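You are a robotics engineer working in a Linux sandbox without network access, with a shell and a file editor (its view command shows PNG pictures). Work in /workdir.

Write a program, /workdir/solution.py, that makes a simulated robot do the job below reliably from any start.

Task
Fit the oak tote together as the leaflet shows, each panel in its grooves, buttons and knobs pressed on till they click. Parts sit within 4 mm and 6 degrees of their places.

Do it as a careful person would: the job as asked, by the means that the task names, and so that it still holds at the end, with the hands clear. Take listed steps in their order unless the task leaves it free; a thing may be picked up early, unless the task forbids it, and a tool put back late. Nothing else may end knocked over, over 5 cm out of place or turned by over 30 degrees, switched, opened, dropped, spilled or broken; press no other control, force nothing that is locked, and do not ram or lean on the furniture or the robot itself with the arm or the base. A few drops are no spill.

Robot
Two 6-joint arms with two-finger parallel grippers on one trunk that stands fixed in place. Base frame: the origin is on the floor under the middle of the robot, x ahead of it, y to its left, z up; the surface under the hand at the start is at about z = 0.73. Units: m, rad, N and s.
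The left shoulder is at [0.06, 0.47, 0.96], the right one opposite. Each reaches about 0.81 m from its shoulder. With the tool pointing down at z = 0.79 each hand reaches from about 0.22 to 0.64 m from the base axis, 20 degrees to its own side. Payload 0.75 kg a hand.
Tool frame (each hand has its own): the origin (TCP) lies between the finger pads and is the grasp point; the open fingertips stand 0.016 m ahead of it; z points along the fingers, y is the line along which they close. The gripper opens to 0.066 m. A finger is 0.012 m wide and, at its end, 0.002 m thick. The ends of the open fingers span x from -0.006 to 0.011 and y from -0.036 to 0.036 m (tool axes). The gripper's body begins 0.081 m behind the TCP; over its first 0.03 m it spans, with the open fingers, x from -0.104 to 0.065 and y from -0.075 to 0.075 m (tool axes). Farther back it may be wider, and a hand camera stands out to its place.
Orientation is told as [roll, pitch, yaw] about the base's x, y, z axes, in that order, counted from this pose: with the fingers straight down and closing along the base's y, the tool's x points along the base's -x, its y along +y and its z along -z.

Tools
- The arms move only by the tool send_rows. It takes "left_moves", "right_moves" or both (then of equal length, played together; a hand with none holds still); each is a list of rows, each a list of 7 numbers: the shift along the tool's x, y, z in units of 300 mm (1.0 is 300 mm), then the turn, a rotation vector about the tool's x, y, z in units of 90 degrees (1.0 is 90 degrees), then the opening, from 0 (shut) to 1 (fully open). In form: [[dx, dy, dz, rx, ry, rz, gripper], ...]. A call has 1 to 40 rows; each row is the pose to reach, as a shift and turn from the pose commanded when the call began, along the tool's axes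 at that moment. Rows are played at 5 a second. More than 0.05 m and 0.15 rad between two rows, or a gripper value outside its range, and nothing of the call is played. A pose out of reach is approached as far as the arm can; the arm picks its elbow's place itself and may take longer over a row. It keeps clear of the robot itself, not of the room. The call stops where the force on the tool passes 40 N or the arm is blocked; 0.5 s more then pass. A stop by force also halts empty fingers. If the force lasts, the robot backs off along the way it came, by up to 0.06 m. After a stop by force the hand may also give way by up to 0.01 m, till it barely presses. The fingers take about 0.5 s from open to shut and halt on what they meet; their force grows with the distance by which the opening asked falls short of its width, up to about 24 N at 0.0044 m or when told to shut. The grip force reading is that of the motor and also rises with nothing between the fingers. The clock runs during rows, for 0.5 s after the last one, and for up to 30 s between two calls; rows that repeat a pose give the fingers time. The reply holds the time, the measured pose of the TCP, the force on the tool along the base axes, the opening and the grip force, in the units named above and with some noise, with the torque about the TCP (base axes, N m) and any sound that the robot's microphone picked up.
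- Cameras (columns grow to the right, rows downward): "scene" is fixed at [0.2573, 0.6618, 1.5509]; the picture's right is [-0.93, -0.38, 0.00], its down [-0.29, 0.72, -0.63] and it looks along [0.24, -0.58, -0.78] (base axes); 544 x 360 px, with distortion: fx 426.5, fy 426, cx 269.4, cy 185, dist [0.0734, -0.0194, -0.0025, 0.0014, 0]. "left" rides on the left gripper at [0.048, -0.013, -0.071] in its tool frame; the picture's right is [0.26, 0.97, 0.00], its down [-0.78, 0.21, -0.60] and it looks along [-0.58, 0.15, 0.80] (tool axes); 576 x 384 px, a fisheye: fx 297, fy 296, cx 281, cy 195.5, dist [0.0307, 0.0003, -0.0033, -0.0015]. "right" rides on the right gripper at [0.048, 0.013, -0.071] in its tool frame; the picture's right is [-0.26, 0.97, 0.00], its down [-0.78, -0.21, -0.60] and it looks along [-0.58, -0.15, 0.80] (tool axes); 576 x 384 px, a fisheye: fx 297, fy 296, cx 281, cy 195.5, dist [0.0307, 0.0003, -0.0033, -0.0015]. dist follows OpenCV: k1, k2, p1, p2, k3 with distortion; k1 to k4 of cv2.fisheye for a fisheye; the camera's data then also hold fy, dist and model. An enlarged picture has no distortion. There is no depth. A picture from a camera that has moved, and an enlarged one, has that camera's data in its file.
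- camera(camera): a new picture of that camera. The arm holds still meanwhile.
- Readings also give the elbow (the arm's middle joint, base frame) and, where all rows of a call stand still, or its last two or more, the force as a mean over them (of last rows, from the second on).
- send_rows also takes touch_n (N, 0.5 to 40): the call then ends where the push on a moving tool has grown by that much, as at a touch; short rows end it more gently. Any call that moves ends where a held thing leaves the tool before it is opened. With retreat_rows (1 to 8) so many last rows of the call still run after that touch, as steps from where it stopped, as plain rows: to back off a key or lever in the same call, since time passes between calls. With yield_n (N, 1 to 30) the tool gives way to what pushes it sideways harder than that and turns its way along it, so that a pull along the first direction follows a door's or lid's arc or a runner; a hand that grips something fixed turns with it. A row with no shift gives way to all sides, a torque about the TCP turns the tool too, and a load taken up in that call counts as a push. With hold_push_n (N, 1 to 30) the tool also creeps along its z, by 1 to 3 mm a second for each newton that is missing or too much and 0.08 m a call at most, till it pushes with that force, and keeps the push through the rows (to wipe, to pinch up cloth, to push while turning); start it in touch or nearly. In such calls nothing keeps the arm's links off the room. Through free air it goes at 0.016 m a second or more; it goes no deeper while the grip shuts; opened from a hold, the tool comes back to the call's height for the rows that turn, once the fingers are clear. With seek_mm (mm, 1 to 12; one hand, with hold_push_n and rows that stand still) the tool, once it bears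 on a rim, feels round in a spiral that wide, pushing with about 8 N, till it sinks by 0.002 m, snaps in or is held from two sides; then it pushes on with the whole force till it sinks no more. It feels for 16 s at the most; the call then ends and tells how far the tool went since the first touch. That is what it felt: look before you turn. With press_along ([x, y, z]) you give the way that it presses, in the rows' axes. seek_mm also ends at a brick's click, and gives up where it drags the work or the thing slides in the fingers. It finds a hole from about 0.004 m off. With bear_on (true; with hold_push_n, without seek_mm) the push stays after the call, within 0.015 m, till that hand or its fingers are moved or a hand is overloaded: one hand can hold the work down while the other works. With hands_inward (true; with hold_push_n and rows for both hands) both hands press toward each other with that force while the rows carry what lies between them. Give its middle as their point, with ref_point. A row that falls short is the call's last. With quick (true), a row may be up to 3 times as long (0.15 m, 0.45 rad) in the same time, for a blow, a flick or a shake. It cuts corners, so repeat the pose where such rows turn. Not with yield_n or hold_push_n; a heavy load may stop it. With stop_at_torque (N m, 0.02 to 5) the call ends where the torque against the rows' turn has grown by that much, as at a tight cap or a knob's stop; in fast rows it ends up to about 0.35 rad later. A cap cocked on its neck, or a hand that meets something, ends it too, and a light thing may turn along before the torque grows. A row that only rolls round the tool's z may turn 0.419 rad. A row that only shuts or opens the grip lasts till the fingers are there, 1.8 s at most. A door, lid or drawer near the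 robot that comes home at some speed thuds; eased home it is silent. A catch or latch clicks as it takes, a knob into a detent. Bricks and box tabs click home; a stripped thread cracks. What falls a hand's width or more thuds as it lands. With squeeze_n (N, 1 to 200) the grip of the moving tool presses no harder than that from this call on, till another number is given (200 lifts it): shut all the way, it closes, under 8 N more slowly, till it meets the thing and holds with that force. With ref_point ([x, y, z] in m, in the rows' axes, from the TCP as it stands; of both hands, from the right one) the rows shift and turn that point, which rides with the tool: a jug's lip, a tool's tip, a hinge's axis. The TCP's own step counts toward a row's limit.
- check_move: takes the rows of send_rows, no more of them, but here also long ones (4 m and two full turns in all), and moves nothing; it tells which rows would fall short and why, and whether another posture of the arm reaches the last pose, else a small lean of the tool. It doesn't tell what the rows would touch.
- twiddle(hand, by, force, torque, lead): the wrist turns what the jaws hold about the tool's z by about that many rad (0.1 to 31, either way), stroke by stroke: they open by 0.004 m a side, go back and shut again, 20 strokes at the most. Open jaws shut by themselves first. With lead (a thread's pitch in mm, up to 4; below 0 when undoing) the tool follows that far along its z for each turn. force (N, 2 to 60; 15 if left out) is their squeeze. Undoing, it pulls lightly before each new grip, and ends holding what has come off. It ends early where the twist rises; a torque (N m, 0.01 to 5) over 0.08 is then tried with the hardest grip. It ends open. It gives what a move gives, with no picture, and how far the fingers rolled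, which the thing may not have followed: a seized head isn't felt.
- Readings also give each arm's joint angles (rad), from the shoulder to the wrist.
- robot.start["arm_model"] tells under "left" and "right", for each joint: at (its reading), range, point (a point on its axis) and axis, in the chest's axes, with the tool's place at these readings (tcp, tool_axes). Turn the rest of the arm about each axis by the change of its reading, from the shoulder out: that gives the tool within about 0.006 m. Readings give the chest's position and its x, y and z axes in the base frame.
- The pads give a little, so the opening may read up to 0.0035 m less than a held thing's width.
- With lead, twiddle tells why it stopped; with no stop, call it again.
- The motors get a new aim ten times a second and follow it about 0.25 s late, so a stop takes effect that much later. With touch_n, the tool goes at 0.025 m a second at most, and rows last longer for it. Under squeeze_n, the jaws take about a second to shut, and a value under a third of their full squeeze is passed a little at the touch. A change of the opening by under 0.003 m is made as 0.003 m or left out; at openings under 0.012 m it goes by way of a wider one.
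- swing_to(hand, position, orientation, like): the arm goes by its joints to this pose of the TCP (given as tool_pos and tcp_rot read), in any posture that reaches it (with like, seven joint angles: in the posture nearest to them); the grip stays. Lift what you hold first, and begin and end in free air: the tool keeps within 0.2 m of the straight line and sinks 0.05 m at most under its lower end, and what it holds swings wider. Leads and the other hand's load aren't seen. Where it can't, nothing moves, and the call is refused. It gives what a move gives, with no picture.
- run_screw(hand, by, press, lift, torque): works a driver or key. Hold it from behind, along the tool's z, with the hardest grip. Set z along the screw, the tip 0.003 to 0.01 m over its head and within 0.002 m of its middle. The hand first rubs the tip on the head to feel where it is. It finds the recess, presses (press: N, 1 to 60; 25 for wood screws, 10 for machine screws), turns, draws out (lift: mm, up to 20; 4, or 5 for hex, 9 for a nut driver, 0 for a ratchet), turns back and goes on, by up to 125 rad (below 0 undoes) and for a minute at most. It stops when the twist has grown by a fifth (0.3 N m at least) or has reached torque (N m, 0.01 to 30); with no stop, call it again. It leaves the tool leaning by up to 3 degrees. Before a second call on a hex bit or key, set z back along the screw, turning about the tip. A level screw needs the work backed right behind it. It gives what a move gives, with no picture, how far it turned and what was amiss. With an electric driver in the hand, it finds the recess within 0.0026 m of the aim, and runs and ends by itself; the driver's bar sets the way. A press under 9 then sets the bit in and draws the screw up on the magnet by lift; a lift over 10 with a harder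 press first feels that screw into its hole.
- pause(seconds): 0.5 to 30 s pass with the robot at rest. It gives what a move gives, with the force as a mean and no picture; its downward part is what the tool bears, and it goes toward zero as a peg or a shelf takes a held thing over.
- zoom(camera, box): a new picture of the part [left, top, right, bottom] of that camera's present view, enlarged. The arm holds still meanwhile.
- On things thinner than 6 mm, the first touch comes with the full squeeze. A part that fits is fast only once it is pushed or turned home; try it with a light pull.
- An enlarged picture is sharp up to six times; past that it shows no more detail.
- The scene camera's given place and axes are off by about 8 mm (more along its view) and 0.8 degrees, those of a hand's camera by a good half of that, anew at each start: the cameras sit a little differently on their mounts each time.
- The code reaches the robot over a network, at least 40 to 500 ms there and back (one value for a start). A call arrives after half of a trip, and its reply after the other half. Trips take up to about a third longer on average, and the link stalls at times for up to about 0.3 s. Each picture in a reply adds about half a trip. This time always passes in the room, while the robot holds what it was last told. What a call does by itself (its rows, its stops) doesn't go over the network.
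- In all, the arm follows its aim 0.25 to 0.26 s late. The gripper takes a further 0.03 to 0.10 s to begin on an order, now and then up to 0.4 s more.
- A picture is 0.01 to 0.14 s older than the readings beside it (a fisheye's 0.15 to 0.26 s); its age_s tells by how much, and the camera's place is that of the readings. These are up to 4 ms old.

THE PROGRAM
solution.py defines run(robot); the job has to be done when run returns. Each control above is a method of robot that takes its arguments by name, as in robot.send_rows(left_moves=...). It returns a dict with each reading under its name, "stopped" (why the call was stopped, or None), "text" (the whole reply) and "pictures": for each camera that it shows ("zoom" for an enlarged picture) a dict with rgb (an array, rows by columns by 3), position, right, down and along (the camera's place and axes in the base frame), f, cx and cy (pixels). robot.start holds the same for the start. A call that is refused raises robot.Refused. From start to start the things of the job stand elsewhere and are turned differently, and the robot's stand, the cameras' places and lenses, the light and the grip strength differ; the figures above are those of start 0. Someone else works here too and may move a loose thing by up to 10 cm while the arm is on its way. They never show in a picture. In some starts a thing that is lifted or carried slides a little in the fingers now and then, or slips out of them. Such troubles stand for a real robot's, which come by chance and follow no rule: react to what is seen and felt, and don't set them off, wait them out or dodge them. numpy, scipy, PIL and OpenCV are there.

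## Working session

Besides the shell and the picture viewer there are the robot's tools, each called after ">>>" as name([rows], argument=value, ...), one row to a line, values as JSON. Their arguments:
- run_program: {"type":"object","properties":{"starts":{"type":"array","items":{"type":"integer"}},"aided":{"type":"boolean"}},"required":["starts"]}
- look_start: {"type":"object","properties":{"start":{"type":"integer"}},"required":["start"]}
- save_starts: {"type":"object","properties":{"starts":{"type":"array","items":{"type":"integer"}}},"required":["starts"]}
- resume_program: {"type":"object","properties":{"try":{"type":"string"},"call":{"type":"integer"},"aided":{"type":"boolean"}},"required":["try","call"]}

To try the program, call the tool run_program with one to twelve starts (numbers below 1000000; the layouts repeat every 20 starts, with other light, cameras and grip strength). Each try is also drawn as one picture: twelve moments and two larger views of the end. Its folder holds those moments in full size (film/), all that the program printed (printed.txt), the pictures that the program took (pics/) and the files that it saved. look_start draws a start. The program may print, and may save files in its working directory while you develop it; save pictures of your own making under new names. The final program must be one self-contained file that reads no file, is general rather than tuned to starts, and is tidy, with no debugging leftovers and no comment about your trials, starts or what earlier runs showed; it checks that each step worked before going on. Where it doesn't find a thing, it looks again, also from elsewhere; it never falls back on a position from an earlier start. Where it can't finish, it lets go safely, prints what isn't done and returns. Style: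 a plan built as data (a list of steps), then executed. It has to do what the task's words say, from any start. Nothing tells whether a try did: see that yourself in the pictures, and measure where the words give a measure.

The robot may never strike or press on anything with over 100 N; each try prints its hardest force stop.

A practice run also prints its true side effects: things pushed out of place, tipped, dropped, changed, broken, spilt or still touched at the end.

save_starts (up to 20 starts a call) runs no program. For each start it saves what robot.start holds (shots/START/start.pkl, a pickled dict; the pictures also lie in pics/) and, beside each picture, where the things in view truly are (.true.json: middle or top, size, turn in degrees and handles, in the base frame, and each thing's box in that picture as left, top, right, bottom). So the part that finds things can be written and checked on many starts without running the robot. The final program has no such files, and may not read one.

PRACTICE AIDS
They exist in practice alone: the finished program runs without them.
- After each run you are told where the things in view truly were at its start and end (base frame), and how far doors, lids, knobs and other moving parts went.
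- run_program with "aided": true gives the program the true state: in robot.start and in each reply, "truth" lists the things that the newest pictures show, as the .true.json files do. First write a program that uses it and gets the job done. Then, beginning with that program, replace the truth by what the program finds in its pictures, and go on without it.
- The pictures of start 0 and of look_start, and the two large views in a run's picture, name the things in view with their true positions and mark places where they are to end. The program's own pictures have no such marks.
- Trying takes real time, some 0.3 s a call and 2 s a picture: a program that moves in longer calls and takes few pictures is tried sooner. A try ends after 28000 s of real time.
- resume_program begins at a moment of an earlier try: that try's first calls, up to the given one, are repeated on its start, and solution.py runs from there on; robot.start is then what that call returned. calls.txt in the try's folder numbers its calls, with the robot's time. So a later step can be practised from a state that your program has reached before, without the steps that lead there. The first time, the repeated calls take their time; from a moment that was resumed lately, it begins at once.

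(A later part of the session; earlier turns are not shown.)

```bash
cd /workdir; cat src/j_job.py
```

```text
# --------------------------------------------------------------------------------------
# The plan, in the leaflet's order
# --------------------------------------------------------------------------------------
class Step:
    """One part to fit. `place` is its pose on the base board; each of `mates` names the part that takes it, the
    point of the new part that enters first, and how high above its place the new part then is."""

    def __init__(self, name, kind, place, mates, tolerance, clicks=False):
        self.name, self.kind, self.place, self.mates, self.clicks = name, kind, place, mates, clicks
        self.tolerance = np.array(tolerance) * MM
        self.rise = max(height for _, _, height in mates)


def leaflet_plan():
    rows, sides, half = {"far": 1, "near": -1}, {"left": 1, "right": -1}, PITCH / 2
    tenon = [("base", (0, 0, -TENON_LENGTH), TENON_LENGTH)]
    end, low, middle = half - POST_HALF + GROOVE_DEPTH / 2, -PANEL_HEIGHT / 2, PANEL_HEIGHT / 2
    corners = [(f"{row} {side}", x * half, y * PITCH) for row, x in rows.items() for side, y in sides.items()]
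    plan = [Step(f"{row} tall post", "tall post", upright((x * half, 0, 0), math.pi / 2), tenon, (0.7, 0.7))
            for row, x in rows.items()]
    plan += [Step(f"{corner} post", "corner post", upright((x, y, 0), math.atan2(-y / 2, -x) - math.pi / 4), tenon,
                  (0.7, 0.7)) for corner, x, y in corners]
    plan += [Step(f"{corner} panel", "panel", upright((x, y / 2, middle), math.copysign(math.pi / 2, y)),
                  [(f"{corner.split()[0]} tall post", (-end, 0, low), TALL_BODY),
                   (f"{corner} post", (end, 0, low), CORNER_BODY)], (0.5, 0.3)) for corner, x, y in corners]
    plan += [Step(f"{side} end panel", "panel", upright((0, y * PITCH, middle)),
                  [(f"{row} {side} post", (x * end, 0, low), CORNER_BODY) for row, x in rows.items()], (0.5, 0.3))
             for side, y in sides.items()]
    plan += [Step(f"{corner} button", "button", shift(x, y, CORNER_BODY),
                  [(f"{corner} post", (0, 0, 0), CORNER_TOP - CORNER_BODY)], (0.5, 0.5), True) for corner, x, y in corners]
    plan += [Step("bar", "bar", shift(z=TALL_BODY + BAR_HALF[2]),
                  [(f"{row} tall post", (x * half, 0, -BAR_HALF[2]), TALL_TOP - TALL_BODY) for row, x in rows.items()],
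                  (0.5, 0.5))]
    plan += [Step(f"{row} knob", "knob", shift(x * half, 0, TALL_BODY + 2 * BAR_HALF[2]),
                  [(f"{row} tall post", (0, 0, 0), TALL_TOP - TALL_BODY - 2 * BAR_HALF[2])], (0.5, 0.5), True)
             for row, x in rows.items()]
    return plan


PANEL_HEIGHT, CLEARANCE = 71 * MM, 12 * MM
PLAN = leaflet_plan()
PLACES = {"base": np.eye(4), **{step.name: step.place for step in PLAN}}


# --------------------------------------------------------------------------------------
# Fitting one held part to the tote
# --------------------------------------------------------------------------------------
class Fitting:
    def __init__(self, job, step, arm, alike, drop):
        self.job, self.room, self.hands, self.step, self.arm = job, job.room, job.hands, step, arm
        self.thing, self.drop, self.watcher, self.looks = arm.held, drop, None, 0
        arm.hold = arm.hold @ inv(alike)
        self.thing.T = arm.tool() @ arm.hold
        self.mates = [job.tote[name] for name, _, _ in step.mates]
        self.leads = np.array([point for _, point, _ in step.mates], float)
        self.heights = np.array([height for _, _, height in step.mates])
        self.openings = [apply(inv(PLACES[name]) @ step.place, point) + UP * height for name, point, height in step.mates]

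    def mouths(self):
        return np.array([apply(mate.T, point) for mate, point in zip(self.mates, self.openings)])

    def goal(self):
        """The part's pose when it is home, from where its mates stand."""
        base, mouths = self.job.tote["base"].T, self.mouths()
        R = (base @ self.step.place)[:3, :3]
        if len(mouths) > 1:
            wanted, listed = mouths[1] - mouths[0], R @ (self.leads[1] - self.leads[0])
            R = about(2, math.atan2(wanted[1], wanted[0]) - math.atan2(listed[1], listed[0])) @ R
        return pose(R, np.mean(mouths - np.outer(self.heights, base[:3, 2]) - self.leads @ R.T, 0))

    def tool_at(self, height, goal=None):
        return (self.goal() if goal is None else goal) @ shift(z=height) @ inv(self.arm.hold)

    def misses(self):
        """Where the part's leading points are from their mouths, in the part's axes."""
        return (apply(self.thing.T, self.leads) - self.mouths()) @ self.goal()[:3, :3]

    def look(self, which):
        """Measures the part against its mates, with the working hand's camera and the watching one."""
        room, arm, thing, base = self.room, self.arm, self.thing, self.job.tote["base"]
        self.job.level_tote()
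        mouths = self.mouths()
        pivot, posts = mouths[which].mean(0), [mate for mate in self.mates if mate is not base]
        around = (mouths[which, None] + np.array(square(0, 0, 0.03)) @ np.eye(2, 3)).reshape(-1, 3)
        corners = thing.corners()
        corners[:, 2] = np.minimum(corners[:, 2], pivot[2] + 0.05)
        pics = [arm.picture(np.vstack([around, corners]), 0.01)]
        if self.watcher:
            pics.append(self.watcher.picture(np.vstack([around, mouths, thing.corners()]), 0.025))
        self.hands.inspect(arm, pics[0])
        tool = arm.tool(pics[0].q)
        slid = 0.7 if self.looks else 2.0
        self.looks += 1
        priors = {"tote": carried(spread((slid, slid, 0.7), (0.15, 0.15, 0.35 * slid)), base.T[:3, 3], pivot),
                  "watcher": spread(1.2, 0.25),
                  thing: carried(spread((1.2, 0.4, 1.2), (0.5, 1.5, 0.5), tool), apply(tool, PINCH), pivot)}
        priors.update({post: carried(spread((0.6, 0.6, 0.15), (0.5, 0.5, 2.5)), post.T[:3, 3], pivot) for post in posts})
        belief = Belief(pivot, priors)
        rest = [part for part in self.job.tote.values() if part not in posts]
        self.scores = []
        for pic, extra in zip(pics, ((), ("watcher",))):
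            for things, names in [(rest, ("tote",))] + [([post], ("tote", post)) for post in posts] + [([thing], (thing,))]:
                found = belief.observe(pic, [one.solid() for one in things], names + extra, room.solids(pic.arm, things))
                self.scores.append(found.score)
        for part in self.job.tote.values():
            part.T = belief.motion("tote", part) @ part.T
        thing.T = belief.motion(thing) @ thing.T
        arm.hold = inv(tool) @ thing.T
        self.belief, self.pics = belief, pics

    def enter(self, which):
        """Gets the leading points numbered `which`, which are level with each other, into their mouths."""
        arm, height = self.arm, self.heights[which[0]]
        for attempt in range(8):
            arm.slide(self.tool_at(height + 9 * MM))
            self.look(which)
            goal = self.goal()
            goal = moved(goal, np.mean(self.mouths()[which] - apply(goal @ shift(z=height), self.leads[which]), 0))
            T, point = self.tool_at(height, goal), apply(arm.hold, self.leads[which].mean(0))
            if turn_between(T, arm.tool()) > 3 * DEG or norm(self.misses()[which, :2].mean(0)) > 5 * MM:
                continue
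            arm.slide(moved(T, UP * HOVER), pace=3 * MM)
            arm.edge_in(T, point, goal[:2, :2].T / self.step.tolerance[:, None], (0.4 if len(which) > 1 else 0.8) * DEG)
            arm.plunge(T, point, 5 * MM)
            self.look(which)
            if self.misses()[which, 2].max() < -2 * MM:
                return
        raise Trouble(f"the {self.step.name} does not go in")

    def seat(self):
        """Lowers the part to its place, or as far as the hand can follow it."""
        for extra in (0,) if self.drop else (0, 2 * MM, 4 * MM):
            self.arm.slide(self.tool_at(self.drop - extra), pace=6 * MM, learn=0)
            if (self.misses()[:, 2] + self.heights).min() < MM:
                return

    def press(self):
        """Presses the held button or knob on till it clicks or begins to slide in the fingers."""
        arm = self.arm
        arm.bear_down(self.tool_at(0), arm.hold[:3, 3], 16, lambda height: arm.snaps or height < -2 * MM)

    def run(self):
        """Brings the part to its place and lets go of it there."""
        room, arm, step = self.room, self.arm, self.step
        poses = [self.tool_at(height) for height in np.linspace(step.rise + CLEARANCE, self.drop, 4)]
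        poses.append(backed(poses[-1], STANDOFF))
        room.make_way(arm, poses)
        room.go(arm, poses[0])
        self.hands.check_hold(arm)
        mouths, arm.snaps = self.mouths(), 0
        if room.watch(room.other(arm), np.vstack([mouths + UP * MM, mouths + UP * 8 * MM]), poses):
            self.watcher = room.other(arm)
        try:
            for height in sorted(set(self.heights), reverse=True):
                self.enter(np.flatnonzero(self.heights == height))
        except Trouble:
            arm.slide(moved(arm.tool(), UP * max(CLEARANCE - self.misses()[:, 2].min(), 0)))
            raise
        self.press() if step.clicks else self.seat()
        self.hands.let_go(arm)


# --------------------------------------------------------------------------------------
# The whole job
# --------------------------------------------------------------------------------------
class Pick:
    """What picking one part up with one arm costs for each listed grasp, and how the fingers then close."""

    def __init__(self, thing, arm, costs, closings):
        self.thing, self.arm, self.costs, self.closings = thing, arm, costs, closings


class Job:
    def __init__(self, robot):
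        self.room = Room(robot)
        self.hands, self.tote, self.home = Hands(self.room), {}, set()
        self.planner, self.floor, self.fetched = self.hands.planner, None, None
        self.near, self.troubles, self.pressed = self.room.arms, 0, 0

    def look_over(self):
        """Calibrates the arms and finds everything on the table."""
        calibration, pics = calibrate(self.room)
        base = self.tote["base"] = calibration.landmarks[0]
        survey(self.room, calibration, pics + look_round(self.room, base))
        self.floor = base.T[2, 3]
        look_for_missing(self.room)

    def level_tote(self):
        """Stands the fitted parts upright on the level board again, each where it was last seen on it."""
        seen = self.tote["base"].T
        base = upright((*seen[:2, 3], self.floor), yaw_of(seen))
        for name, part in self.tote.items():
            T = inv(seen) @ part.T
            part.T = base @ upright((*T[:2, 3], PLACES[name][2, 3]), yaw_of(T))

    def whim(self, costs):
        """The costs, shaken the more the more has gone wrong, so that a move which failed is not made for ever."""
        return costs + self.troubles * np.random.default_rng(self.troubles).random(np.shape(costs))

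    def obstacles_after(self, kind, thing):
        """What will stand about a loose thing once all parts of a kind, and all parts before them, are fitted."""
        steps = PLAN[:max(k for k, step in enumerate(PLAN) if step.kind == kind) + 1]
        fitted = [one for one in self.room.things if any(one.kind == step.kind for step in steps)]
        tote = sum((SHAPES[step.kind].bulk.at(self.tote["base"].T @ step.place) for step in steps), Boxes())
        return self.room.obstacles(without=fitted + [thing]) + tote

    def hemmed_in(self, step):
        """A loose part that the growing tote will make hard to pick up, and that will not be easier to fetch later."""
        for thing in self.room.things:
            if thing.kind in KIT and thing.kind not in HOLDERS and not thing.placed and thing.judged != step.kind:
                later = self.planner.easiest_pick(thing, self.obstacles_after(thing.kind, thing))
                if later > 4:
                    now = self.planner.easiest_pick(thing, self.room.obstacles(without=[thing]))
                    if now < min(later - 1.5, NEVER - 2, self.planner.easiest_pick(thing, self.obstacles_after(step.kind, thing)) + 0.5):
                        return thing
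                thing.judged = step.kind
        return None

    def for_later(self, thing):
        """The values of grasps and the obstacles by which to choose where a part is to wait for its turn."""
        values = {arm: np.minimum(HANDLING[thing.kind].costs, PASSING) for arm in self.room.arms}
        return values, self.room.obstacles(without=[thing]) + self.obstacles_after(thing.kind, thing)

    def by_resting(self, picks, values, obstacles, best):
        """The best of `best` and those picks after which the part is set down, as (cost, pick, grasp number)."""
        options = [(costs[g], pick, g) for pick in picks for costs in [self.whim(pick.costs)]
                   for g in np.flatnonzero(costs < NEVER)]
        tried = []
        for cost, pick, g in sorted(options, key=first):
            how, G = HANDLING[pick.thing.kind], HANDLING[pick.thing.kind].G[g]
            sort = (pick, round(3 * math.acos(np.clip(G[2, 2], -1, 1))))
            if len(tried) < 6 and sort not in tried and any(how.restings(G)):
                tried.append(sort)
                total, released, _ = self.planner.resting_place(pick.arm, pick.thing, G, values, obstacles(pick.thing), best[0] - cost - 0.5)
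                if released is not None:
                    best = (cost + total, pick, g)
        return best

    def start_on(self, pick, g):
        """Picks a part up, or first looks at it closely."""
        thing = pick.thing
        if thing.checked or in_holder(thing) and not self.troubles:
            self.hands.pick(pick.arm, thing, HANDLING[thing.kind].G[g], pick.closings[g])
        else:
            self.hands.sight(pick.arm, thing)

    def picks(self, things):
        return [Pick(thing, arm, *self.planner.picks(arm, thing, self.room.obstacles(without=[thing]), 1.2 - 2 * self.troubles))
                for thing in things for arm in self.room.arms]

    def fetch(self, step, thing):
        """Picks up a part that is to wait for its turn elsewhere."""
        values, obstacles = self.for_later(thing)
        _, pick, g = self.by_resting(self.picks([thing]), values, lambda _: obstacles, (NEVER, None, None))
        if pick is None:
            thing.judged = step.kind
        else:
            self.fetched = thing
            self.start_on(pick, g)

    def put_by(self, arm):
        """Sets the held part down where it can be picked up when its turn comes."""
        _, released, resting = self.planner.resting_place(arm, arm.held, inv(arm.hold), *self.for_later(arm.held))
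        if released is None:
            raise Trouble(f"no room to set the {arm.held.kind} down")
        self.hands.set_down(arm, released, resting)
        self.fetched = None

    def pick_up(self, step, direct):
        """Picks up the loose part that is easiest to bring to the step's place."""
        room = self.room
        picks = self.picks(thing for thing in room.all(step.kind) if not thing.placed)
        if not picks:
            look_for_missing(room)
            raise Trouble(f"no {step.kind} was to be seen")
        for pick in picks:
            pick.costs[:] += 2 * (not pick.thing.checked)
        least = min(costs.min() for costs in direct.values()) + min(pick.costs.min() for pick in picks)
        for handovers in range(3):
            values = self.planner.values(step.kind, direct, handovers)
            totals = self.whim(np.array([pick.costs + values[pick.arm] for pick in picks]))
            if totals.min() < least + (handovers + 1) * PASSING:
                break
        k, g = np.unravel_index(totals.argmin(), totals.shape)
        cost, pick, g = self.by_resting(picks, values, lambda thing: room.obstacles(without=[thing]), (min(totals.min(), NEVER), picks[k], g))
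        if cost >= NEVER:
            raise Trouble(f"no grasp brings a {step.kind} to its place")
        self.start_on(pick, g)

    def carry_on(self, step, arm, goal, direct):
        """Fits the held part, or passes it on or sets it down if that leads there more easily."""
        planner, how, thing, G = self.planner, HANDLING[step.kind], arm.held, inv(arm.hold)
        self.hands.check_hold(arm)
        fitting = self.whim(planner.fits(arm, thing, G[None], goal, step.rise + CLEARANCE)[..., 0] + how.cost(G))
        easiest = min(fitting.min() - 2, NEVER - 2)
        if easiest > PASSING + min(costs.min() for costs in direct.values()):
            values = planner.values(step.kind, direct, 1)
            passing = self.whim(how.passes_from(G) + values[self.room.other(arm)])
            cost, released, resting = planner.resting_place(arm, thing, G, values, self.room.obstacles(without=[thing]), easiest)
            for k in np.argsort(passing)[:20]:
                place = planner.meeting(arm, thing, G, how.G[k]) if passing[k] < cost else None
                if place is not None:
                    return self.hands.hand_over(arm, how.G[k], place)
            if released is not None:
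                return self.hands.set_down(arm, released, resting)
        if fitting.min() >= NEVER:
            raise Trouble(f"no grasp brings the {step.kind} to its place")
        drop, way = np.unravel_index(fitting.argmin(), fitting.shape)
        Fitting(self, step, arm, how.alike[way], how.drops[drop]).run()
        self.tote[step.name], thing.placed, thing.clicked = thing, True, arm.snaps > 0
        self.near = [arm, self.room.other(arm)]

    def measure(self, step):
        """Looks at a fitted part; gives its pose, counted from where it belongs."""
        room, thing, base = self.room, self.tote[step.name], self.tote["base"]
        self.level_tote()
        rest, pics = [part for part in self.tote.values() if part is not thing], []
        for arm in self.near:
            eye = arm.tool() @ arm.mount
            sight = thing.middle() - eye[:3, 3]
            if norm(sight) < 0.45 and unit(sight) @ eye[:3, 2] > 0.6:
                pics.append(arm.picture(thing.corners(), 0.05))
        while len(pics) < 2:
            arm = min(room.arms, key=lambda arm: norm(thing.middle() - arm.chain.shoulder))
            pics.append(look_at(room, arm, thing.middle(), 0.22, 70 * len(pics) - 35, 50, 0.04 + thing.size() / 2))
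        pics = [pic for pic in pics if pic]
        for pic in pics:
            found = Fit([pic], [part.solid() for part in rest], room.solids(pic.arm, rest), thing.middle(), spread(1.5, 0.3))
            pic.T = inv(found.motion) @ pic.T
        place = base.T @ step.place
        poses = [moved(thing.T, UP * height) for height in np.arange(0, min(step.rise, 0.05), 6 * MM)]
        score, T = best_fit(pics, [one.solid() for one in room.standing([thing])], step.kind, poses, spread((1, 1, 2.5), 1), 60)
        if score < 0.25:
            raise Lost(thing, "is not in its place")
        thing.T = T
        return inv(place) @ T

    def make_sure(self, step):
        """Checks that a fitted part is home, and presses on it if it is not."""
        thing, off = self.tote[step.name], self.measure(step)
        height = off[2, 3]
        if norm(off[:2, 3]) > 4 * MM or off[2, 2] < math.cos(8 * DEG):
            raise Lost(thing, "does not sit right")
        if height < 1.8 * MM and (thing.clicked or not step.clicks or self.pressed > 1):
            return self.home.add(step.name)
        self.pressed += 1
        if step.clicks:
            for arm in self.room.arms:
                arm.snaps = 0
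            arm = self.hands.push(thing, 30, lambda arm, above: arm.snaps or above < -height - 4 * MM)
            thing.clicked = thing.clicked or arm.snaps > 0
        else:
            arm = self.hands.push(thing, 8 + height / MM / 2, lambda arm, above: above < 0.5 * MM - height)
        self.near = [arm, self.room.other(arm)]

    def advance(self, step):
        """Makes the next move of a step."""
        if step.name in self.tote:
            return self.make_sure(step)
        holder = next((arm for arm in self.room.arms if arm.held), None)
        if holder and holder.held is self.fetched:
            return self.put_by(holder)
        urgent = None if holder else self.hemmed_in(step)
        if urgent:
            return self.fetch(step, urgent)
        goal, self.fetched = self.tote["base"].T @ step.place, None
        direct = self.planner.direct(Thing(step.kind, goal), goal, step.rise + CLEARANCE)
        self.carry_on(step, holder, goal, direct) if holder else self.pick_up(step, direct)

    def forget(self, thing):
        """Strikes a part out that is not where it was taken to be, and looks for it."""
        self.room.things.remove(thing)
        self.tote = {name: part for name, part in self.tote.items() if part is not thing}
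        look_for_missing(self.room, thing.middle())

    def do(self, step):
        """Works at a step till it is seen to be done."""
        self.troubles = self.pressed = 0
        for _ in range(30):
            try:
                self.advance(step)
            except Trouble as trouble:
                print(f"{step.name}: {trouble}")
                self.troubles += 1
                if self.troubles > 7:
                    raise
                if isinstance(trouble, Lost) and not any(arm.held is trouble.thing for arm in self.room.arms):
                    self.forget(trouble.thing)
            if step.name in self.home:
                return
        raise Trouble(f"the {step.name} does not stay in its place")

    def finish(self):
        """Sets down whatever a hand still holds, and takes both hands clear."""
        for arm in self.room.arms:
            self.room.park(arm)


def run(robot):
    job = Job(robot)
    try:
        job.look_over()
        for step in PLAN:
            job.do(step)
    except (Trouble, robot.Refused) as trouble:
        print(f"Stopped: {trouble}. Not done:", ", ".join(step.name for step in PLAN if step.name not in job.home))
    job.finish()
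```

```bash
cd /workdir; cat mk.sh rs.sh o.sh; cat x_dbg.py x_truth.py x_com.py x_hooks.py x_run.py; cat off.py | cut -c1-220; cat t_dry.py
```

```text
#!/bin/bash
cd /workdir; cat src/*.py "$@" > solution.py; python -m py_compile solution.py; date +%T
#!/bin/bash
# rs.sh RUNPREFIX CALL STEPS [EXECFILE]: build a dev solution that resumes there (RUNPREFIX - = fresh); STEPS = python expr e.g. "range(6)" or "[7,9]"
cd /workdir
python - "$@" <<'P'
import sys,json,glob,os
a=sys.argv[1:]; c={'steps':list(eval(a[2]))}
if a[0]!='-':
    c['resume']=sorted(glob.glob(f'/workdir/runs/{a[0]}*'))[0]+f'/ck/{a[1]}.pkl'; assert os.path.exists(c['resume'])
if len(a)>3: c['exec']=a[3]
json.dump(c,open('cfg.json','w'))
P
./mk.sh x_dbg.py x_truth.py x_com.py x_hooks.py x_run.py
#!/bin/bash
cd /workdir; date +%T; grep -v 'hold v0' $(ls -d runs/* | tail -1)/out.txt | cut -c1-${1:-230}
import builtins, pickle, time, os, io, glob, traceback
OUT=open('out.txt','w')
def say(*a,**k): builtins.print(*a,**k,file=OUT); OUT.flush()
np.set_printoptions(precision=1,suppress=True,linewidth=200)
def tw(v): return np.r_[v[:3]*1e3,v[3:]/DEG]
START=int(os.getcwd().split('start')[-1]) if 'start' in os.getcwd() else 0
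NSH=[0]
def show(name,pic,movers,solids=()):
    im=pic.rgb.copy()
    for col,m in zip([(0,255,0),(0,255,255),(255,0,255),(255,255,0)]*19,movers):
        P,uv,n,ids=edge_points(pic,[m],[x for x in movers if x is not m]+list(solids),100000)
        u=np.round(uv).astype(int); im[u[:,1],u[:,0]]=col
    NSH[0]+=1; cv2.putText(im,f'{NSH[0]} {name}',(4,16),0,.55,(255,255,255),1)
    cv2.imwrite(f'v{NSH[0]:03d}.jpg',im[...,::-1],[1,92]); return NSH[0]
def gname(G):
    z=G[:3,2]; return f'p{np.round(apply(G,PINCH)*1e3)} az{math.degrees(math.atan2(z[1],z[0])):.0f} t{math.degrees(math.acos(-z[2])):.0f}'
def extra(r): return [l for l in r['text'].split('\n') if l and not l.startswith(('t:','left_','right_','chest','left j','right j'))]
def brief(arm):
    r=arm.reply; n=arm.name
    return f"F{r[n+'_contact_force']} gap {r[n+'_finger_gap']*1e3:.1f}"
class Proxy:
    def __init__(s,robot,n=0): s.r=robot; s.n=n; s.start=robot.start; s.Refused=robot.Refused; s.t=0
    def __getattr__(s,name):
        def call(**k):
            r=getattr(s.r,name)(**k); s.n+=1; s.t=r.get('t',s.t)
            if name in('send_rows','pause') and (extra(r) or r['stopped']): say(f'   !! call {s.n}',r['stopped'],extra(r))
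            return r
        return call
def _static():
    d={'cls:'+k:v for k,v in globals().items() if isinstance(v,type) and v.__module__==Thing.__module__}
    d.update({'shape:'+k:v for k,v in SHAPES.items()}); d.update({f'f{k}':v for k,v in enumerate(FINGERS)}); d.update({'step:'+s.name:s for s in PLAN}); return d
def dump(obj,path):
    ids={id(v):k for k,v in _static().items()}
    class P(pickle.Pickler):
        def persistent_id(s,o):
            if type(o) is Proxy: return 'robot'
            if isinstance(o,np.ndarray) and o.ndim==3 and o.dtype==np.float32 and o.size>1e5: return 'none'
            return ids.get(id(o))
    with open(path,'wb') as f: P(f).dump(obj)
def undump(path,robot=None):
    d={**_static(),'robot':robot,'none':None}
    class U(pickle.Unpickler):
        def persistent_load(s,k): return d[k]
    return U(open(path,'rb')).load()
def hook(cls,name):
    def deco(f):
        old=getattr(cls,name); setattr(cls,name,lambda *a,**k:f(old,*a,**k))
    return deco
ROB=[None]
def stamp(): return f'[{ROB[0].n} t{ROB[0].t:.0f} cpu{time.process_time():.0f}]'
def checkpoint(job,tag):
    os.makedirs('ck',exist_ok=True); dump(job,f'ck/{ROB[0].n}.pkl'); say(stamp(),'CHECKPOINT',tag)
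TRUTH={0: [('corner post', 0.591, 0.397, 0.787, -169.0), ('corner post', 0.593, 0.229, 0.787, 108.0), ('corner post', 0.356, 0.16, 0.787, -177.0), ('corner post', 0.533, 0.177, 0.787, -68.0), ('tall post', 0.52, 0.225, 0.835, -90.0), ('tall post', 0.52, 0.291, 0.835, -90.0), ('panel', 0.335, -0.23, 0.778, -90.0), ('panel', 0.381, -0.23, 0.778, -90.0), ('panel', 0.427, -0.23, 0.778, -90.0), ('panel', 0.473, -0.23, 0.778, -90.0), ('panel', 0.519, -0.23, 0.778, -90.0), ('panel', 0.565, -0.23, 0.778, -90.0), ('bar', 0.307, -0.034, 0.749, 59.0), ('button', 0.274, 0.323, 0.746, -153.0), ('button', 0.631, 0.167, 0.748, -100.0), ('button', 0.379, 0.342, 0.748, -111.0)], 1: [('corner post', 0.571, 0.217, 0.787, -99.0), ('corner post', 0.44, 0.457, 0.754, 147.0), ('corner post', 0.629, 0.241, 0.787, -39.0), ('corner post', 0.271, 0.362, 0.778, -55.0), ('tall post', 0.52, 0.225, 0.835, -90.0), ('tall post', 0.52, 0.291, 0.835, -90.0), ('panel', 0.335, -0.23, 0.778, -90.0), ('panel', 0.381, -0.23, 0.778, -90.0), ('panel', 0.427, -0.23, 0.778, -90.0), ('panel', 0.473, -0.23, 0.778, -90.0), ('panel', 0.519, -0.23, 0.778, -90.0), ('panel', 0.565, -0.23, 0.778, -90.0), ('bar', 0.342, -0.07, 0.749, 112.0), ('button', 0.409, 0.186, 0.748, -28.0), ('button', 0.303, 0.288, 0.748, 88.0), ('button', 0.605, 0.359, 0.748, 87.0)], 2: [('corner post', 0.307, -0.138, 0.787, -28.0), ('corner post', 0.296, 0.326, 0.778, 145.0), ('corner post', 0.495, 0.357, 0.752, 83.0), ('corner post', 0.306, -0.029, 0.787, -6.0), ('tall post', 0.52, 0.125, 0.835, -90.0), ('tall post', 0.52, 0.191, 0.835, -90.0), ('panel', 0.335, -0.33, 0.778, -90.0), ('panel', 0.381, -0.33, 0.778, -90.0), ('panel', 0.427, -0.33, 0.778, -90.0), ('panel', 0.473, -0.33, 0.778, -90.0), ('panel', 0.519, -0.33, 0.778, -90.0), ('panel',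 0.565, -0.33, 0.778, -90.0), ('bar', 0.289, -0.303, 0.749, -92.0), ('button', 0.303, 0.134, 0.748, 31.0), ('button', 0.545, 0.078, 0.748, -7.0), ('button', 0.353, 0.307, 0.748, -178.0)], 3: [('corner post', 0.366, -0.27, 0.787, -29.0), ('corner post', 0.347, -0.05, 0.752, -16.0), ('corner post', 0.606, -0.094, 0.787, -8.0), ('corner post', 0.545, 0.186, 0.787, -72.0), ('tall post', 0.52, 0.025, 0.835, -90.0), ('tall post', 0.52, 0.091, 0.835, -90.0), ('panel', 0.335, -0.43, 0.778, -90.0), ('panel', 0.381, -0.43, 0.778, -90.0), ('panel', 0.427, -0.43, 0.778, -90.0), ('panel', 0.473, -0.43, 0.778, -90.0), ('panel', 0.519, -0.43, 0.778, -90.0), ('panel', 0.565, -0.43, 0.778, -90.0), ('bar', 0.255, -0.076, 0.743, -89.0), ('button', 0.285, 0.14, 0.748, -174.0), ('button', 0.605, 0.072, 0.748, 90.0), ('button', 0.463, 0.218, 0.745, 152.0)], 4: [('corner post', 0.317, 0.307, 0.778, 13.0), ('corner post', 0.501, 0.375, 0.778, -146.0), ('corner post', 0.361, 0.107, 0.787, -21.0), ('corner post', 0.32, 0.185, 0.778, -156.0), ('tall post', 0.57, 0.175, 0.835, -90.0), ('tall post', 0.57, 0.241, 0.835, -90.0), ('panel', 0.385, -0.28, 0.778, -90.0), ('panel', 0.431, -0.28, 0.778, -90.0), ('panel', 0.477, -0.28, 0.778, -90.0), ('panel', 0.523, -0.28, 0.778, -90.0), ('panel', 0.569, -0.28, 0.778, -90.0), ('panel', 0.615, -0.28, 0.778, -90.0), ('bar', 0.363, -0.087, 0.749, -72.0), ('button', 0.638, 0.379, 0.739, 179.0), ('button', 0.64, 0.148, 0.748, 150.0), ('button', 0.664, 0.228, 0.748, -21.0)], 5: [('corner post', 0.589, 0.283, 0.787, 93.0), ('corner post', 0.565, 0.34, 0.787, -167.0), ('corner post', 0.517, 0.345, 0.787, -104.0), ('corner post', 0.314, 0.216, 0.778, 100.0), ('tall post', 0.57, 0.175, 0.835, -90.0), ('tall post', 0.57, 0.241, 0.835, -90.0), ('panel', 0.385, -0.28, 0.778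, -90.0), ('panel', 0.431, -0.28, 0.778, -90.0), ('panel', 0.477, -0.28, 0.778, -90.0), ('panel', 0.523, -0.28, 0.778, -90.0), ('panel', 0.569, -0.28, 0.778, -90.0), ('panel', 0.615, -0.28, 0.778, -90.0), ('bar', 0.371, -0.023, 0.749, 39.0), ('button', 0.318, 0.313, 0.744, -145.0), ('button', 0.44, 0.377, 0.739, -118.0), ('button', 0.346, 0.379, 0.739, -165.0)], 6: [('corner post', 0.311, -0.111, 0.778, -104.0), ('corner post', 0.373, 0.067, 0.787, -168.0), ('corner post', 0.459, 0.304, 0.787, 41.0), ('corner post', 0.584, 0.341, 0.787, -34.0), ('tall post', 0.57, 0.175, 0.835, -90.0), ('tall post', 0.57, 0.241, 0.835, -90.0), ('panel', 0.385, -0.28, 0.778, -90.0), ('panel', 0.431, -0.28, 0.778, -90.0), ('panel', 0.477, -0.28, 0.778, -90.0), ('panel', 0.523, -0.28, 0.778, -90.0), ('panel', 0.569, -0.28, 0.778, -90.0), ('panel', 0.615, -0.28, 0.778, -90.0), ('bar', 0.385, -0.04, 0.749, -88.0), ('button', 0.322, 0.217, 0.745, 171.0), ('button', 0.664, 0.317, 0.748, 105.0), ('button', 0.344, 0.152, 0.748, -141.0)], 7: [('corner post', 0.532, 0.294, 0.787, -128.0), ('corner post', 0.422, 0.287, 0.787, 95.0), ('corner post', 0.743, 0.262, 0.743, 96.0), ('corner post', 0.389, 0.122, 0.787, -98.0), ('tall post', 0.57, 0.175, 0.835, -90.0), ('tall post', 0.57, 0.241, 0.835, -90.0), ('panel', 0.385, -0.28, 0.778, -90.0), ('panel', 0.431, -0.28, 0.778, -90.0), ('panel', 0.477, -0.28, 0.778, -90.0), ('panel', 0.523, -0.28, 0.778, -90.0), ('panel', 0.569, -0.28, 0.778, -90.0), ('panel', 0.615, -0.28, 0.778, -90.0), ('bar', 0.37, -0.026, 0.749, 63.0), ('button', 0.441, 0.127, 0.748, 103.0), ('button', 0.4, 0.38, 0.739, 64.0), ('button', 0.625, 0.153, 0.748, 157.0)], 8: [('corner post', 0.629, 0.278, 0.787, -23.0), ('corner post', 0.31, 0.328, 0.778, -103.0), ('corner post', 0.324, 0.024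, 0.787, -139.0), ('corner post', 0.607, -0.048, 0.787, 32.0), ('tall post', 0.52, 0.125, 0.835, -90.0), ('tall post', 0.52, 0.191, 0.835, -90.0), ('panel', 0.335, -0.33, 0.778, -90.0), ('panel', 0.381, -0.33, 0.778, -90.0), ('panel', 0.427, -0.33, 0.778, -90.0), ('panel', 0.473, -0.33, 0.778, -90.0), ('panel', 0.519, -0.33, 0.778, -90.0), ('panel', 0.565, -0.33, 0.778, -90.0), ('bar', 0.344, -0.152, 0.749, 70.0), ('button', 0.623, 0.202, 0.748, 133.0), ('button', 0.415, 0.077, 0.748, 177.0), ('button', 0.618, 0.056, 0.748, -110.0)], 9: [('corner post', 0.572, 0.402, 0.787, -74.0), ('corner post', 0.637, 0.265, 0.787, 155.0), ('corner post', 0.294, 0.423, 0.778, -4.0), ('corner post', 0.58, 0.29, 0.787, -45.0), ('tall post', 0.52, 0.225, 0.835, -90.0), ('tall post', 0.52, 0.291, 0.835, -90.0), ('panel', 0.335, -0.23, 0.778, -90.0), ('panel', 0.381, -0.23, 0.778, -90.0), ('panel', 0.427, -0.23, 0.778, -90.0), ('panel', 0.473, -0.23, 0.778, -90.0), ('panel', 0.519, -0.23, 0.778, -90.0), ('panel', 0.565, -0.23, 0.778, -90.0), ('bar', 0.349, -0.08, 0.749, 80.0), ('button', 0.288, 0.336, 0.748, -148.0), ('button', 0.476, 0.364, 0.748, 139.0), ('button', 0.309, 0.12, 0.748, 169.0)], 10: [('corner post', 0.295, 0.052, 0.787, 51.0), ('corner post', 0.606, 0.035, 0.787, 112.0), ('corner post', 0.702, 0.26, 0.743, -49.0), ('corner post', 0.327, 0.296, 0.787, -22.0), ('tall post', 0.52, 0.125, 0.835, -90.0), ('tall post', 0.52, 0.191, 0.835, -90.0), ('panel', 0.335, -0.33, 0.778, -90.0), ('panel', 0.381, -0.33, 0.778, -90.0), ('panel', 0.427, -0.33, 0.778, -90.0), ('panel', 0.473, -0.33, 0.778, -90.0), ('panel', 0.519, -0.33, 0.778, -90.0), ('panel', 0.565, -0.33, 0.778, -90.0), ('bar', 0.318, -0.101, 0.749, 118.0), ('button', 0.581, 0.251, 0.748, -165.0), ('button', 0.434, 0.296,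 0.748, -132.0), ('button', 0.27, 0.219, 0.744, 134.0)], 11: [('corner post', 0.308, 0.007, 0.787, -101.0), ('corner post', 0.431, 0.19, 0.787, -3.0), ('corner post', 0.595, 0.07, 0.787, -124.0), ('corner post', 0.38, 0.423, 0.778, -122.0), ('tall post', 0.52, 0.225, 0.835, -90.0), ('tall post', 0.52, 0.291, 0.835, -90.0), ('panel', 0.335, -0.23, 0.778, -90.0), ('panel', 0.381, -0.23, 0.778, -90.0), ('panel', 0.427, -0.23, 0.778, -90.0), ('panel', 0.473, -0.23, 0.778, -90.0), ('panel', 0.519, -0.23, 0.778, -90.0), ('panel', 0.565, -0.23, 0.778, -90.0), ('bar', 0.254, -0.174, 0.743, 87.0), ('button', 0.462, 0.427, 0.739, -177.0), ('button', 0.646, 0.33, 0.746, -142.0), ('button', 0.341, 0.155, 0.748, 84.0)], 12: [('corner post', 0.415, 0.393, 0.748, 11.0), ('corner post', 0.452, 0.329, 0.752, 142.0), ('corner post', 0.636, -0.028, 0.787, 1.0), ('corner post', 0.638, 0.178, 0.787, 128.0), ('tall post', 0.57, 0.175, 0.835, -90.0), ('tall post', 0.57, 0.241, 0.835, -90.0), ('panel', 0.385, -0.28, 0.778, -90.0), ('panel', 0.431, -0.28, 0.778, -90.0), ('panel', 0.477, -0.28, 0.778, -90.0), ('panel', 0.523, -0.28, 0.778, -90.0), ('panel', 0.569, -0.28, 0.778, -90.0), ('panel', 0.615, -0.28, 0.778, -90.0), ('bar', 0.415, 0.066, 0.749, -82.0), ('button', 0.677, 0.238, 0.748, -3.0), ('button', 0.317, 0.063, 0.744, 27.0), ('button', 0.484, 0.28, 0.748, -4.0)], 13: [('corner post', 0.436, 0.357, 0.787, 163.0), ('corner post', 0.567, 0.304, 0.787, 62.0), ('corner post', 0.619, 0.334, 0.787, -8.0), ('corner post', 0.62, 0.015, 0.787, -62.0), ('tall post', 0.52, 0.225, 0.835, -90.0), ('tall post', 0.52, 0.291, 0.835, -90.0), ('panel', 0.335, -0.23, 0.778, -90.0), ('panel', 0.381, -0.23, 0.778, -90.0), ('panel', 0.427, -0.23, 0.778, -90.0), ('panel', 0.473, -0.23, 0.778, -90.0), ('panel',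 0.519, -0.23, 0.778, -90.0), ('panel', 0.565, -0.23, 0.778, -90.0), ('bar', 0.325, 0.117, 0.749, -121.0), ('button', 0.289, 0.339, 0.748, -121.0), ('button', 0.37, 0.426, 0.739, -22.0), ('button', 0.258, 0.237, 0.739, 1.0)], 14: [('corner post', 0.485, 0.332, 0.787, 103.0), ('corner post', 0.683, 0.207, 0.747, -73.0), ('corner post', 0.306, 0.312, 0.787, 78.0), ('corner post', 0.349, 0.082, 0.787, -26.0), ('tall post', 0.52, 0.225, 0.835, -90.0), ('tall post', 0.52, 0.291, 0.835, -90.0), ('panel', 0.335, -0.23, 0.778, -90.0), ('panel', 0.381, -0.23, 0.778, -90.0), ('panel', 0.427, -0.23, 0.778, -90.0), ('panel', 0.473, -0.23, 0.778, -90.0), ('panel', 0.519, -0.23, 0.778, -90.0), ('panel', 0.565, -0.23, 0.778, -90.0), ('bar', 0.297, -0.028, 0.749, -79.0), ('button', 0.606, 0.386, 0.748, -141.0), ('button', 0.592, 0.089, 0.748, 173.0), ('button', 0.602, 0.293, 0.748, 9.0)], 15: [('corner post', 0.34, -0.071, 0.787, -82.0), ('corner post', 0.405, 0.376, 0.787, 133.0), ('corner post', 0.346, 0.378, 0.787, -74.0), ('corner post', 0.326, 0.166, 0.787, 76.0), ('tall post', 0.52, 0.225, 0.835, -90.0), ('tall post', 0.52, 0.291, 0.835, -90.0), ('panel', 0.335, -0.23, 0.778, -90.0), ('panel', 0.381, -0.23, 0.778, -90.0), ('panel', 0.427, -0.23, 0.778, -90.0), ('panel', 0.473, -0.23, 0.778, -90.0), ('panel', 0.519, -0.23, 0.778, -90.0), ('panel', 0.565, -0.23, 0.778, -90.0), ('bar', 0.32, 0.03, 0.749, -82.0), ('button', 0.577, 0.416, 0.746, -24.0), ('button', 0.273, 0.274, 0.745, -76.0), ('button', 0.514, 0.417, 0.745, 111.0)], 16: [('corner post', 0.551, 0.249, 0.787, 60.0), ('corner post', 0.453, 0.234, 0.752, -179.0), ('corner post', 0.288, 0.181, 0.787, 74.0), ('corner post', 0.446, 0.009, 0.767, 90.0), ('tall post', 0.52, 0.075, 0.835, -90.0), ('tall post', 0.52, 0.141, 0.835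, -90.0), ('panel', 0.335, -0.38, 0.778, -90.0), ('panel', 0.381, -0.38, 0.778, -90.0), ('panel', 0.427, -0.38, 0.778, -90.0), ('panel', 0.473, -0.38, 0.778, -90.0), ('panel', 0.519, -0.38, 0.778, -90.0), ('panel', 0.565, -0.38, 0.778, -90.0), ('bar', 0.358, -0.14, 0.749, -92.0), ('button', 0.649, 0.082, 0.745, 75.0), ('button', 0.593, 0.138, 0.748, -150.0), ('button', 0.615, 0.23, 0.748, -10.0)], 17: [('corner post', 0.638, 0.24, 0.787, 94.0), ('corner post', 0.319, 0.345, 0.778, 113.0), ('corner post', 0.663, 0.043, 0.787, -29.0), ('corner post', 0.704, 0.304, 0.778, 30.0), ('tall post', 0.57, 0.275, 0.835, -90.0), ('tall post', 0.57, 0.341, 0.835, -90.0), ('panel', 0.385, -0.18, 0.778, -90.0), ('panel', 0.431, -0.18, 0.778, -90.0), ('panel', 0.477, -0.18, 0.778, -90.0), ('panel', 0.523, -0.18, 0.778, -90.0), ('panel', 0.569, -0.18, 0.778, -90.0), ('panel', 0.615, -0.18, 0.778, -90.0), ('bar', 0.39, -0.022, 0.749, 65.0), ('button', 0.531, 0.427, 0.748, -36.0), ('button', 0.402, 0.193, 0.748, -116.0), ('button', 0.321, 0.461, 0.744, 157.0)], 18: [('corner post', 0.47, 0.156, 0.787, 103.0), ('corner post', 0.467, 0.228, 0.778, 99.0), ('corner post', 0.309, -0.248, 0.787, -39.0), ('corner post', 0.542, -0.021, 0.787, 13.0), ('tall post', 0.52, 0.025, 0.835, -90.0), ('tall post', 0.52, 0.091, 0.835, -90.0), ('panel', 0.335, -0.43, 0.778, -90.0), ('panel', 0.381, -0.43, 0.778, -90.0), ('panel', 0.427, -0.43, 0.778, -90.0), ('panel', 0.473, -0.43, 0.778, -90.0), ('panel', 0.519, -0.43, 0.778, -90.0), ('panel', 0.565, -0.43, 0.778, -90.0), ('bar', 0.304, -0.106, 0.749, 118.0), ('button', 0.573, 0.061, 0.748, -148.0), ('button', 0.623, 0.138, 0.748, -71.0), ('button', 0.273, 0.187, 0.745, -164.0)], 19: [('corner post', 0.633, 0.285, 0.787, -86.0), ('corner post', 0.331, -0.032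, 0.787, -175.0), ('corner post', 0.657, 0.138, 0.787, 110.0), ('corner post', 0.618, 0.084, 0.787, -143.0), ('tall post', 0.57, 0.125, 0.835, -90.0), ('tall post', 0.57, 0.191, 0.835, -90.0), ('panel', 0.385, -0.33, 0.778, -90.0), ('panel', 0.431, -0.33, 0.778, -90.0), ('panel', 0.477, -0.33, 0.778, -90.0), ('panel', 0.523, -0.33, 0.778, -90.0), ('panel', 0.569, -0.33, 0.778, -90.0), ('panel', 0.615, -0.33, 0.778, -90.0), ('bar', 0.321, 0.132, 0.747, 100.0), ('button', 0.481, 0.321, 0.744, 108.0), ('button', 0.663, 0.209, 0.748, 14.0), ('button', 0.416, 0.269, 0.748, 97.0)]}
SHIFT={**{i:(0,0,0) for i in(0,1,9,11,13,14,15)},**{i:(0,-.1,0) for i in(2,8,10)},16:(0,-.15,0),3:(0,-.2,0),18:(0,-.2,0),**{i:(.05,-.05,0) for i in(4,5,6,7,12)},17:(.05,.05,0),19:(.05,-.1,0)}
def report(job,n=None):
    n=START%20 if n is None else n; d=SHIFT[n]; W=shift(.48+d[0],.01+d[1],.7587)@inv(job.room.all('base')[0].T); out=[]
    for t in job.room.things:
        if t.kind in KIT and t.kind!='panel':
            p=apply(W,t.middle()); e=min([norm(p-x[1:4]) for x in TRUTH[n] if x[0]==t.kind],default=1); tilt=math.acos(np.clip(t.T[2,2],-1,1))/DEG
            out.append(t.kind[:3]+(f':e{e*1e3:.0f}' if e<.014 else ':'+','.join(f'{x*1e3:.0f}' for x in p))+(f't{tilt:.0f}' if tilt>7 else ''))
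    say('found',*out)
@hook(Hands,'locate')
def _(old,s,thing,pics,*a,**k):
    f=old(s,thing,pics,*a,**k)
    if thing is not pics[0].arm.held:
        n=show('take',pics[0],[(thing.shape,f.motion@thing.T)],s.room.solids(pics[0].arm,[thing])); say(f'  see v{n}',tw(f.twist),f'{f.score:.2f}/{f.support:.0f}')
    s.lastpic=pics[0]
    return f
@hook(Hands,'inspect')
def _(old,s,arm,pic=None):
    h=arm.hold; f=old(s,arm,pic); n=0
    if pic is None: n=show('hold',s.lastpic,[arm.held.solid()])
    s.lastpic=None
    say(f'  hold v{n}',tw(untwist(arm.hold@inv(h),PINCH)),f'{f.score:.2f}/{f.support:.0f}',f'gap {arm.gap*1e3:.1f}'); return f
@hook(Hands,'pick')
def _(old,s,arm,thing,G,c):
    say(stamp(),'pick',arm.name,thing.kind,np.round(thing.T[:3,3]*1e3),gname(G),np.round(rotvec(c.skew)[[0,2]]/DEG) if c.askew else '','^'*(c.higher>0)+'|'*(c.slack<.009),f'room {arm.room(c.tool(thing.T@G)):.2f}'); return old(s,arm,thing,G,c)
@hook(Arm,'grip')
def _(old,s,o,*a):
    if o==0: say('  shut',tw(untwist(s.tool()@inv(s.tool(s.want)),s.tool()[:3,3])),brief(s))
    return old(s,o,*a)
@hook(Hands,'hand_over')
def _(old,s,arm,G,place):
    say(stamp(),'hand over from',arm.name,gname(G),'at',np.round(place[:3,3]*1e3)); return old(s,arm,G,place)
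@hook(Hands,'sight')
def _(old,s,arm,thing):
    T=thing.T; p=thing.middle()
    try: old(s,arm,thing)
    finally: say(stamp(),'sight',thing.kind,(thing.middle()-p)*1e3,f'{turn_between(T,thing.T)/DEG:.0f}deg tilt {math.acos(min(1,thing.T[2,2]))/DEG:.0f}',FITS[-1])
FITS=['']
_best_fit=best_fit
def best_fit(pics,solids,kind,*a,**k):
    score,T=_best_fit(pics,solids,kind,*a,**k)
    if sys._getframe(1).f_code.co_name in('sight','measure') and len(pics)>1:
        FITS.append(f'{score:.2f} v{[show(kind,p,[(SHAPES[kind],T)],solids) for p in pics]}')
    return score,T
@hook(Job,'measure')
def _(old,s,step):
    r=None
    try: r=old(s,step); return r
    finally: say(stamp(),'measure',None if r is None else tw(untwist(r)),FITS[-1],'clicked'*step.clicks*(step.name in s.tote and s.tote[step.name].clicked))
@hook(Fitting,'look')
def _(old,s,which):
    old(s,which); os.makedirs('looks',exist_ok=True); ns=[]
    for pic,ex in zip(s.pics,((),('watcher',))):
        M=s.belief.motion(*ex); things=[s.thing]+s.mates+[p for p in s.job.tote.values() if p not in s.mates]
        ns.append(show(s.step.name,pic,[(t.shape,M@t.T) for t in things],s.room.solids(pic.arm,things)))
    dump(s,f'looks/{ns[0]}.pkl')
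    say(f'  look v{ns}','miss',*(s.misses()*1e3),'rot',rotvec(inv(s.goal())@s.thing.T)/DEG,'sc',np.round(np.array(s.scores)*100).astype(int),'tote',tw(s.belief.sum_of(['tote'])@s.belief.mean)[:3],brief(s.arm))
    Fitting.now=s
def now(arm): return (*(Fitting.now.misses()*1e3),) if arm.held else ()
@hook(Arm,'edge_in')
def _(old,s,T,point,*a):
    n=ROB[0].n; old(s,T,point,*a); say('  edged',ROB[0].n-n,*now(s),tw(untwist(s.tool()@inv(T),apply(T,point))),brief(s))
@hook(Arm,'plunge')
def _(old,s,T,point,*a):
    n=ROB[0].n; r=old(s,T,point,*a); say('  plunged',ROB[0].n-n,*now(s),brief(s)); return r
@hook(Arm,'bear_down')
def _(old,s,T,point,most,done):
    log=[]; f0=np.array(s.reply[s.name+'_contact_force']); rec=[]
    def spy(h):
        d=(apply(s.tool(),point)-apply(T,point))*1e3; log.append(f"{d[0]:.1f},{d[1]:.1f},{d[2]:.1f}:{s.reply[s.name+'_contact_force'][2]-f0[2]:.0f}"+'*'*s.snaps)
        rec.append((s.chain.solve(s.aim),s.q,s.reply[s.name+'_contact_force'],s.chain.jacobian(s.q))); return done(h)
    old(s,T,point,most,spy); say('  bore',*log); pickle.dump(rec,open(f'bore{ROB[0].n}.pkl','wb'))
@hook(Fitting,'seat')
def _(old,s):
    n=ROB[0].n; r=old(s); say('  seated',ROB[0].n-n,*((s.misses()+np.outer(s.heights,UP))*1e3),brief(s.arm)); return r
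@hook(Fitting,'run')
def _(old,s):
    say(stamp(),'fit',s.arm.name,gname(shift(*-s.goal()[:3,3])@s.tool_at(0)),f'drop {s.drop*1e3:.0f} room {s.arm.room(s.tool_at(s.drop)):.2f}'); return old(s)
@hook(Hands,'set_down')
def _(old,s,arm,place,r):
    say(stamp(),'set down',arm.name,'at',np.round(place[:3,3]*1e3),'lying'*int(r[2,2]<.5),'lean'*int(turn_between(place,r)>.1)); return old(s,arm,place,r)
@hook(Hands,'push')
def _(old,s,thing,most,done):
    say(stamp(),'push',thing.kind,most); return old(s,thing,most,done)
@hook(Hands,'let_go')
def _(old,s,arm):
    T=arm.tool()@arm.hold; say('  let go at',T[:3,3]*1e3,rotvec(T@inv(upright((0,0,0),yaw_of(T))))[:2]/DEG,brief(arm)); return old(s,arm)
@hook(Job,'advance')
def _(old,s,step):
    checkpoint(s,step.name); return old(s,step)
@hook(Job,'look_over')
def _(old,s):
    old(s); report(s)
@hook(Job,'do')
def _(old,s,step):
    say('STEP',PLAN.index(step),step.name); return old(s,step)
import sys
def print(*a): say('PRINT',stamp(),*a); builtins.print(*a)
def run(robot):
    import json
    cfg=json.load(open('/workdir/cfg.json')); ROB[0]=robot=Proxy(robot)
    if cfg.get('resume'):
        job=undump(cfg['resume'],robot); robot.n=int(os.path.basename(cfg['resume'])[:-4])
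    else:
        job=Job(robot)
    try:
        if cfg.get('exec'): exec(open('/workdir/'+cfg['exec']).read(),globals(),{'job':job}); return
        if not job.tote: job.look_over()
        for k in cfg['steps']:
            if PLAN[k].name not in job.home: job.do(PLAN[k])
        checkpoint(job,'end')
        if len(job.home)==len(PLAN): job.finish()
        say('DONE',stamp())
    except Exception: say(traceback.format_exc()); builtins.print('EXC',stamp(),traceback.format_exc()[-200:])
# offline use of checkpoints / looks: from off import *
from load import *
import builtins
_src=open('/workdir/x_dbg.py').read().replace("open('out.txt','w')","sys.stdout").replace("cv2.imwrite(f'v{","cv2.imwrite(f'/workdir/tmp/v{")
for _c in list(globals().values()):
    if isinstance(_c,type) and _c.__name__ in globals() and _c.__module__=='load': _c.__module__=__name__
import load as _l
exec(compile(_src,'x_dbg','exec'),_l.__dict__); exec(open('/workdir/x_truth.py').read()+open('/workdir/x_com.py').read(),_l.__dict__)
from load import *
def rundir(p): return last(int(p)) if p[0]=='-' else sorted(glob.glob(f'/workdir/runs/{p}*'))[0]
def ck(p,n): return undump(f'{rundir(p)}/ck/{n}.pkl')
def lk(p,n): return undump(f'{rundir(p)}/looks/{n}.pkl')
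# dry run of the plan with an ideal robot: t_dry.py [-v] N...
from off import *
import time, load
V='-v' in sys.argv; LOG=[]
def note(*a): LOG.append(' '.join(map(str,a)))
def follow(s,path,pace=0,learn=0):
    s.q=s.want=np.atleast_2d(path)[-1]
    if s.held: s.held.T=s.tool()@s.hold
Arm.follow=follow
def grip(s,o,rows=0): s.opening=o; s.gap=o if o else s.pinch
Arm.grip=grip
Arm.picture=lambda s,*a,**k:None
Hands.inspect=lambda s,arm,pic=None:None
Hands.check_hold=lambda s,arm:None
class F: score=1; motion=np.eye(4)
Hands.locate=lambda *a,**k:F
def sight(s,arm,thing):
    for d,sw,t in((.3,0,20),(.19,-40,28),(.19,40,28)):
        b=math.atan2(*(thing.middle()-arm.chain.shoulder)[1::-1]); T=s.room.viewpoint(arm,thing.middle(),d,b+sw*arm.side*DEG,t*DEG)
        if T is None: note('NOVIEW'); continue
        arm.opening=arm.gap=FULL_GAP; s.room.make_way(arm,[T]); s.room.go(arm,T)
    thing.checked=True
Hands.sight=sight
@hook(Hands,'take')
def _(old,s,arm,thing,G,d,c=PLAIN): arm.pinch=HANDLING[thing.kind].width(G); arm.gap=HANDLING[thing.kind].opening(G,c); return old(s,arm,thing,G,d,c)
def enter(s,which): s.arm.slide(s.tool_at(s.heights[which[0]]+9*MM)); s.arm.slide(s.tool_at(s.heights[which[0]]-5*MM))
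Fitting.enter=enter; Fitting.press=Fitting.seat
def sure(s,step): s.tote[step.name].T=s.tote['base'].T@step.place; s.home.add(step.name)
Job.make_sure=sure
def short(G): z=G[:3,2]; p=apply(G,PINCH)*1e3; return f'({p[0]:.0f},{p[2]:.0f})t{math.degrees(math.acos(-z[2])):.0f}'
@hook(Hands,'pick')
def _(old,s,arm,thing,G,c):
    r=arm.room(c.tool(thing.T@G)); note(('FETCH '+thing.kind+' ' if job.fetched else '')+arm.name[0].upper()+short(G)+(f' skew{np.round(rotvec(c.skew)[[0,2]]/DEG)}' if c.skew[1,1]<1 else '')+('^' if c.higher else '')+('|' if c.slack<.009 else '')+(f' room{r:.2f}' if r<.05 else '')); return old(s,arm,thing,G,c)
@hook(Hands,'hand_over')
def _(old,s,arm,G,p): note('PASS'+short(G)); return old(s,arm,G,p)
@hook(Hands,'set_down')
def _(old,s,arm,p,r): note(f'REST{np.round(r[:3,3]*1e3).astype(int)}'+('lying' if r[2,2]<.5 else '')+('lean' if turn_between(p,r)>.1 else '')); return old(s,arm,p,r)
@hook(Fitting,'run')
def _(old,s):
    r=min(s.arm.room(s.tool_at(h)) for h in (s.drop,s.step.rise+.012)); g=s.arm.boxes(s.arm.posture(s.tool_at(s.drop)),HANDLING[s.step.kind].opening(inv(s.arm.hold)),False).gap(s.room.obstacles())
    old(s); note('>'+(f' drop{s.drop*1e3:.0f}' if s.drop else '')+(f' room{r:.2f}' if r<.1 else '')+(f' gap{g*1e3:.1f}' if g<.003 else '')+('' if s.watcher else ' NOWATCH'))
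load.print=lambda *a:note('!!',*a)
for n in map(int,[a for a in sys.argv[1:] if a!='-v']):
    job,base=undump(f'tmp/found{n}.pkl'); job.home=set(); job.fetched=None; t=time.time(); out=[]
    for th in job.room.things: th.checked=th.placed=th.clicked=False; th.judged=None
    for a in job.room.arms: a.snaps=0
    for k,step in enumerate(PLAN):
        LOG.clear()
        try: job.do(step)
        except Trouble as e: dump((job,step),f'tmp/fail{n}.pkl'); out.append(f'{k}: '+' '.join(LOG[:3])+' FAIL'); break
        line=' '.join(LOG)
        if V or any(w in line for w in('!!','drop','room','REST','NO','gap','skew')) or line.count('PASS')>1: out.append(f'{k}: {line}')
    print(n,f'{time.time()-t:.0f}s',' | '.join(out),flush=True)
```

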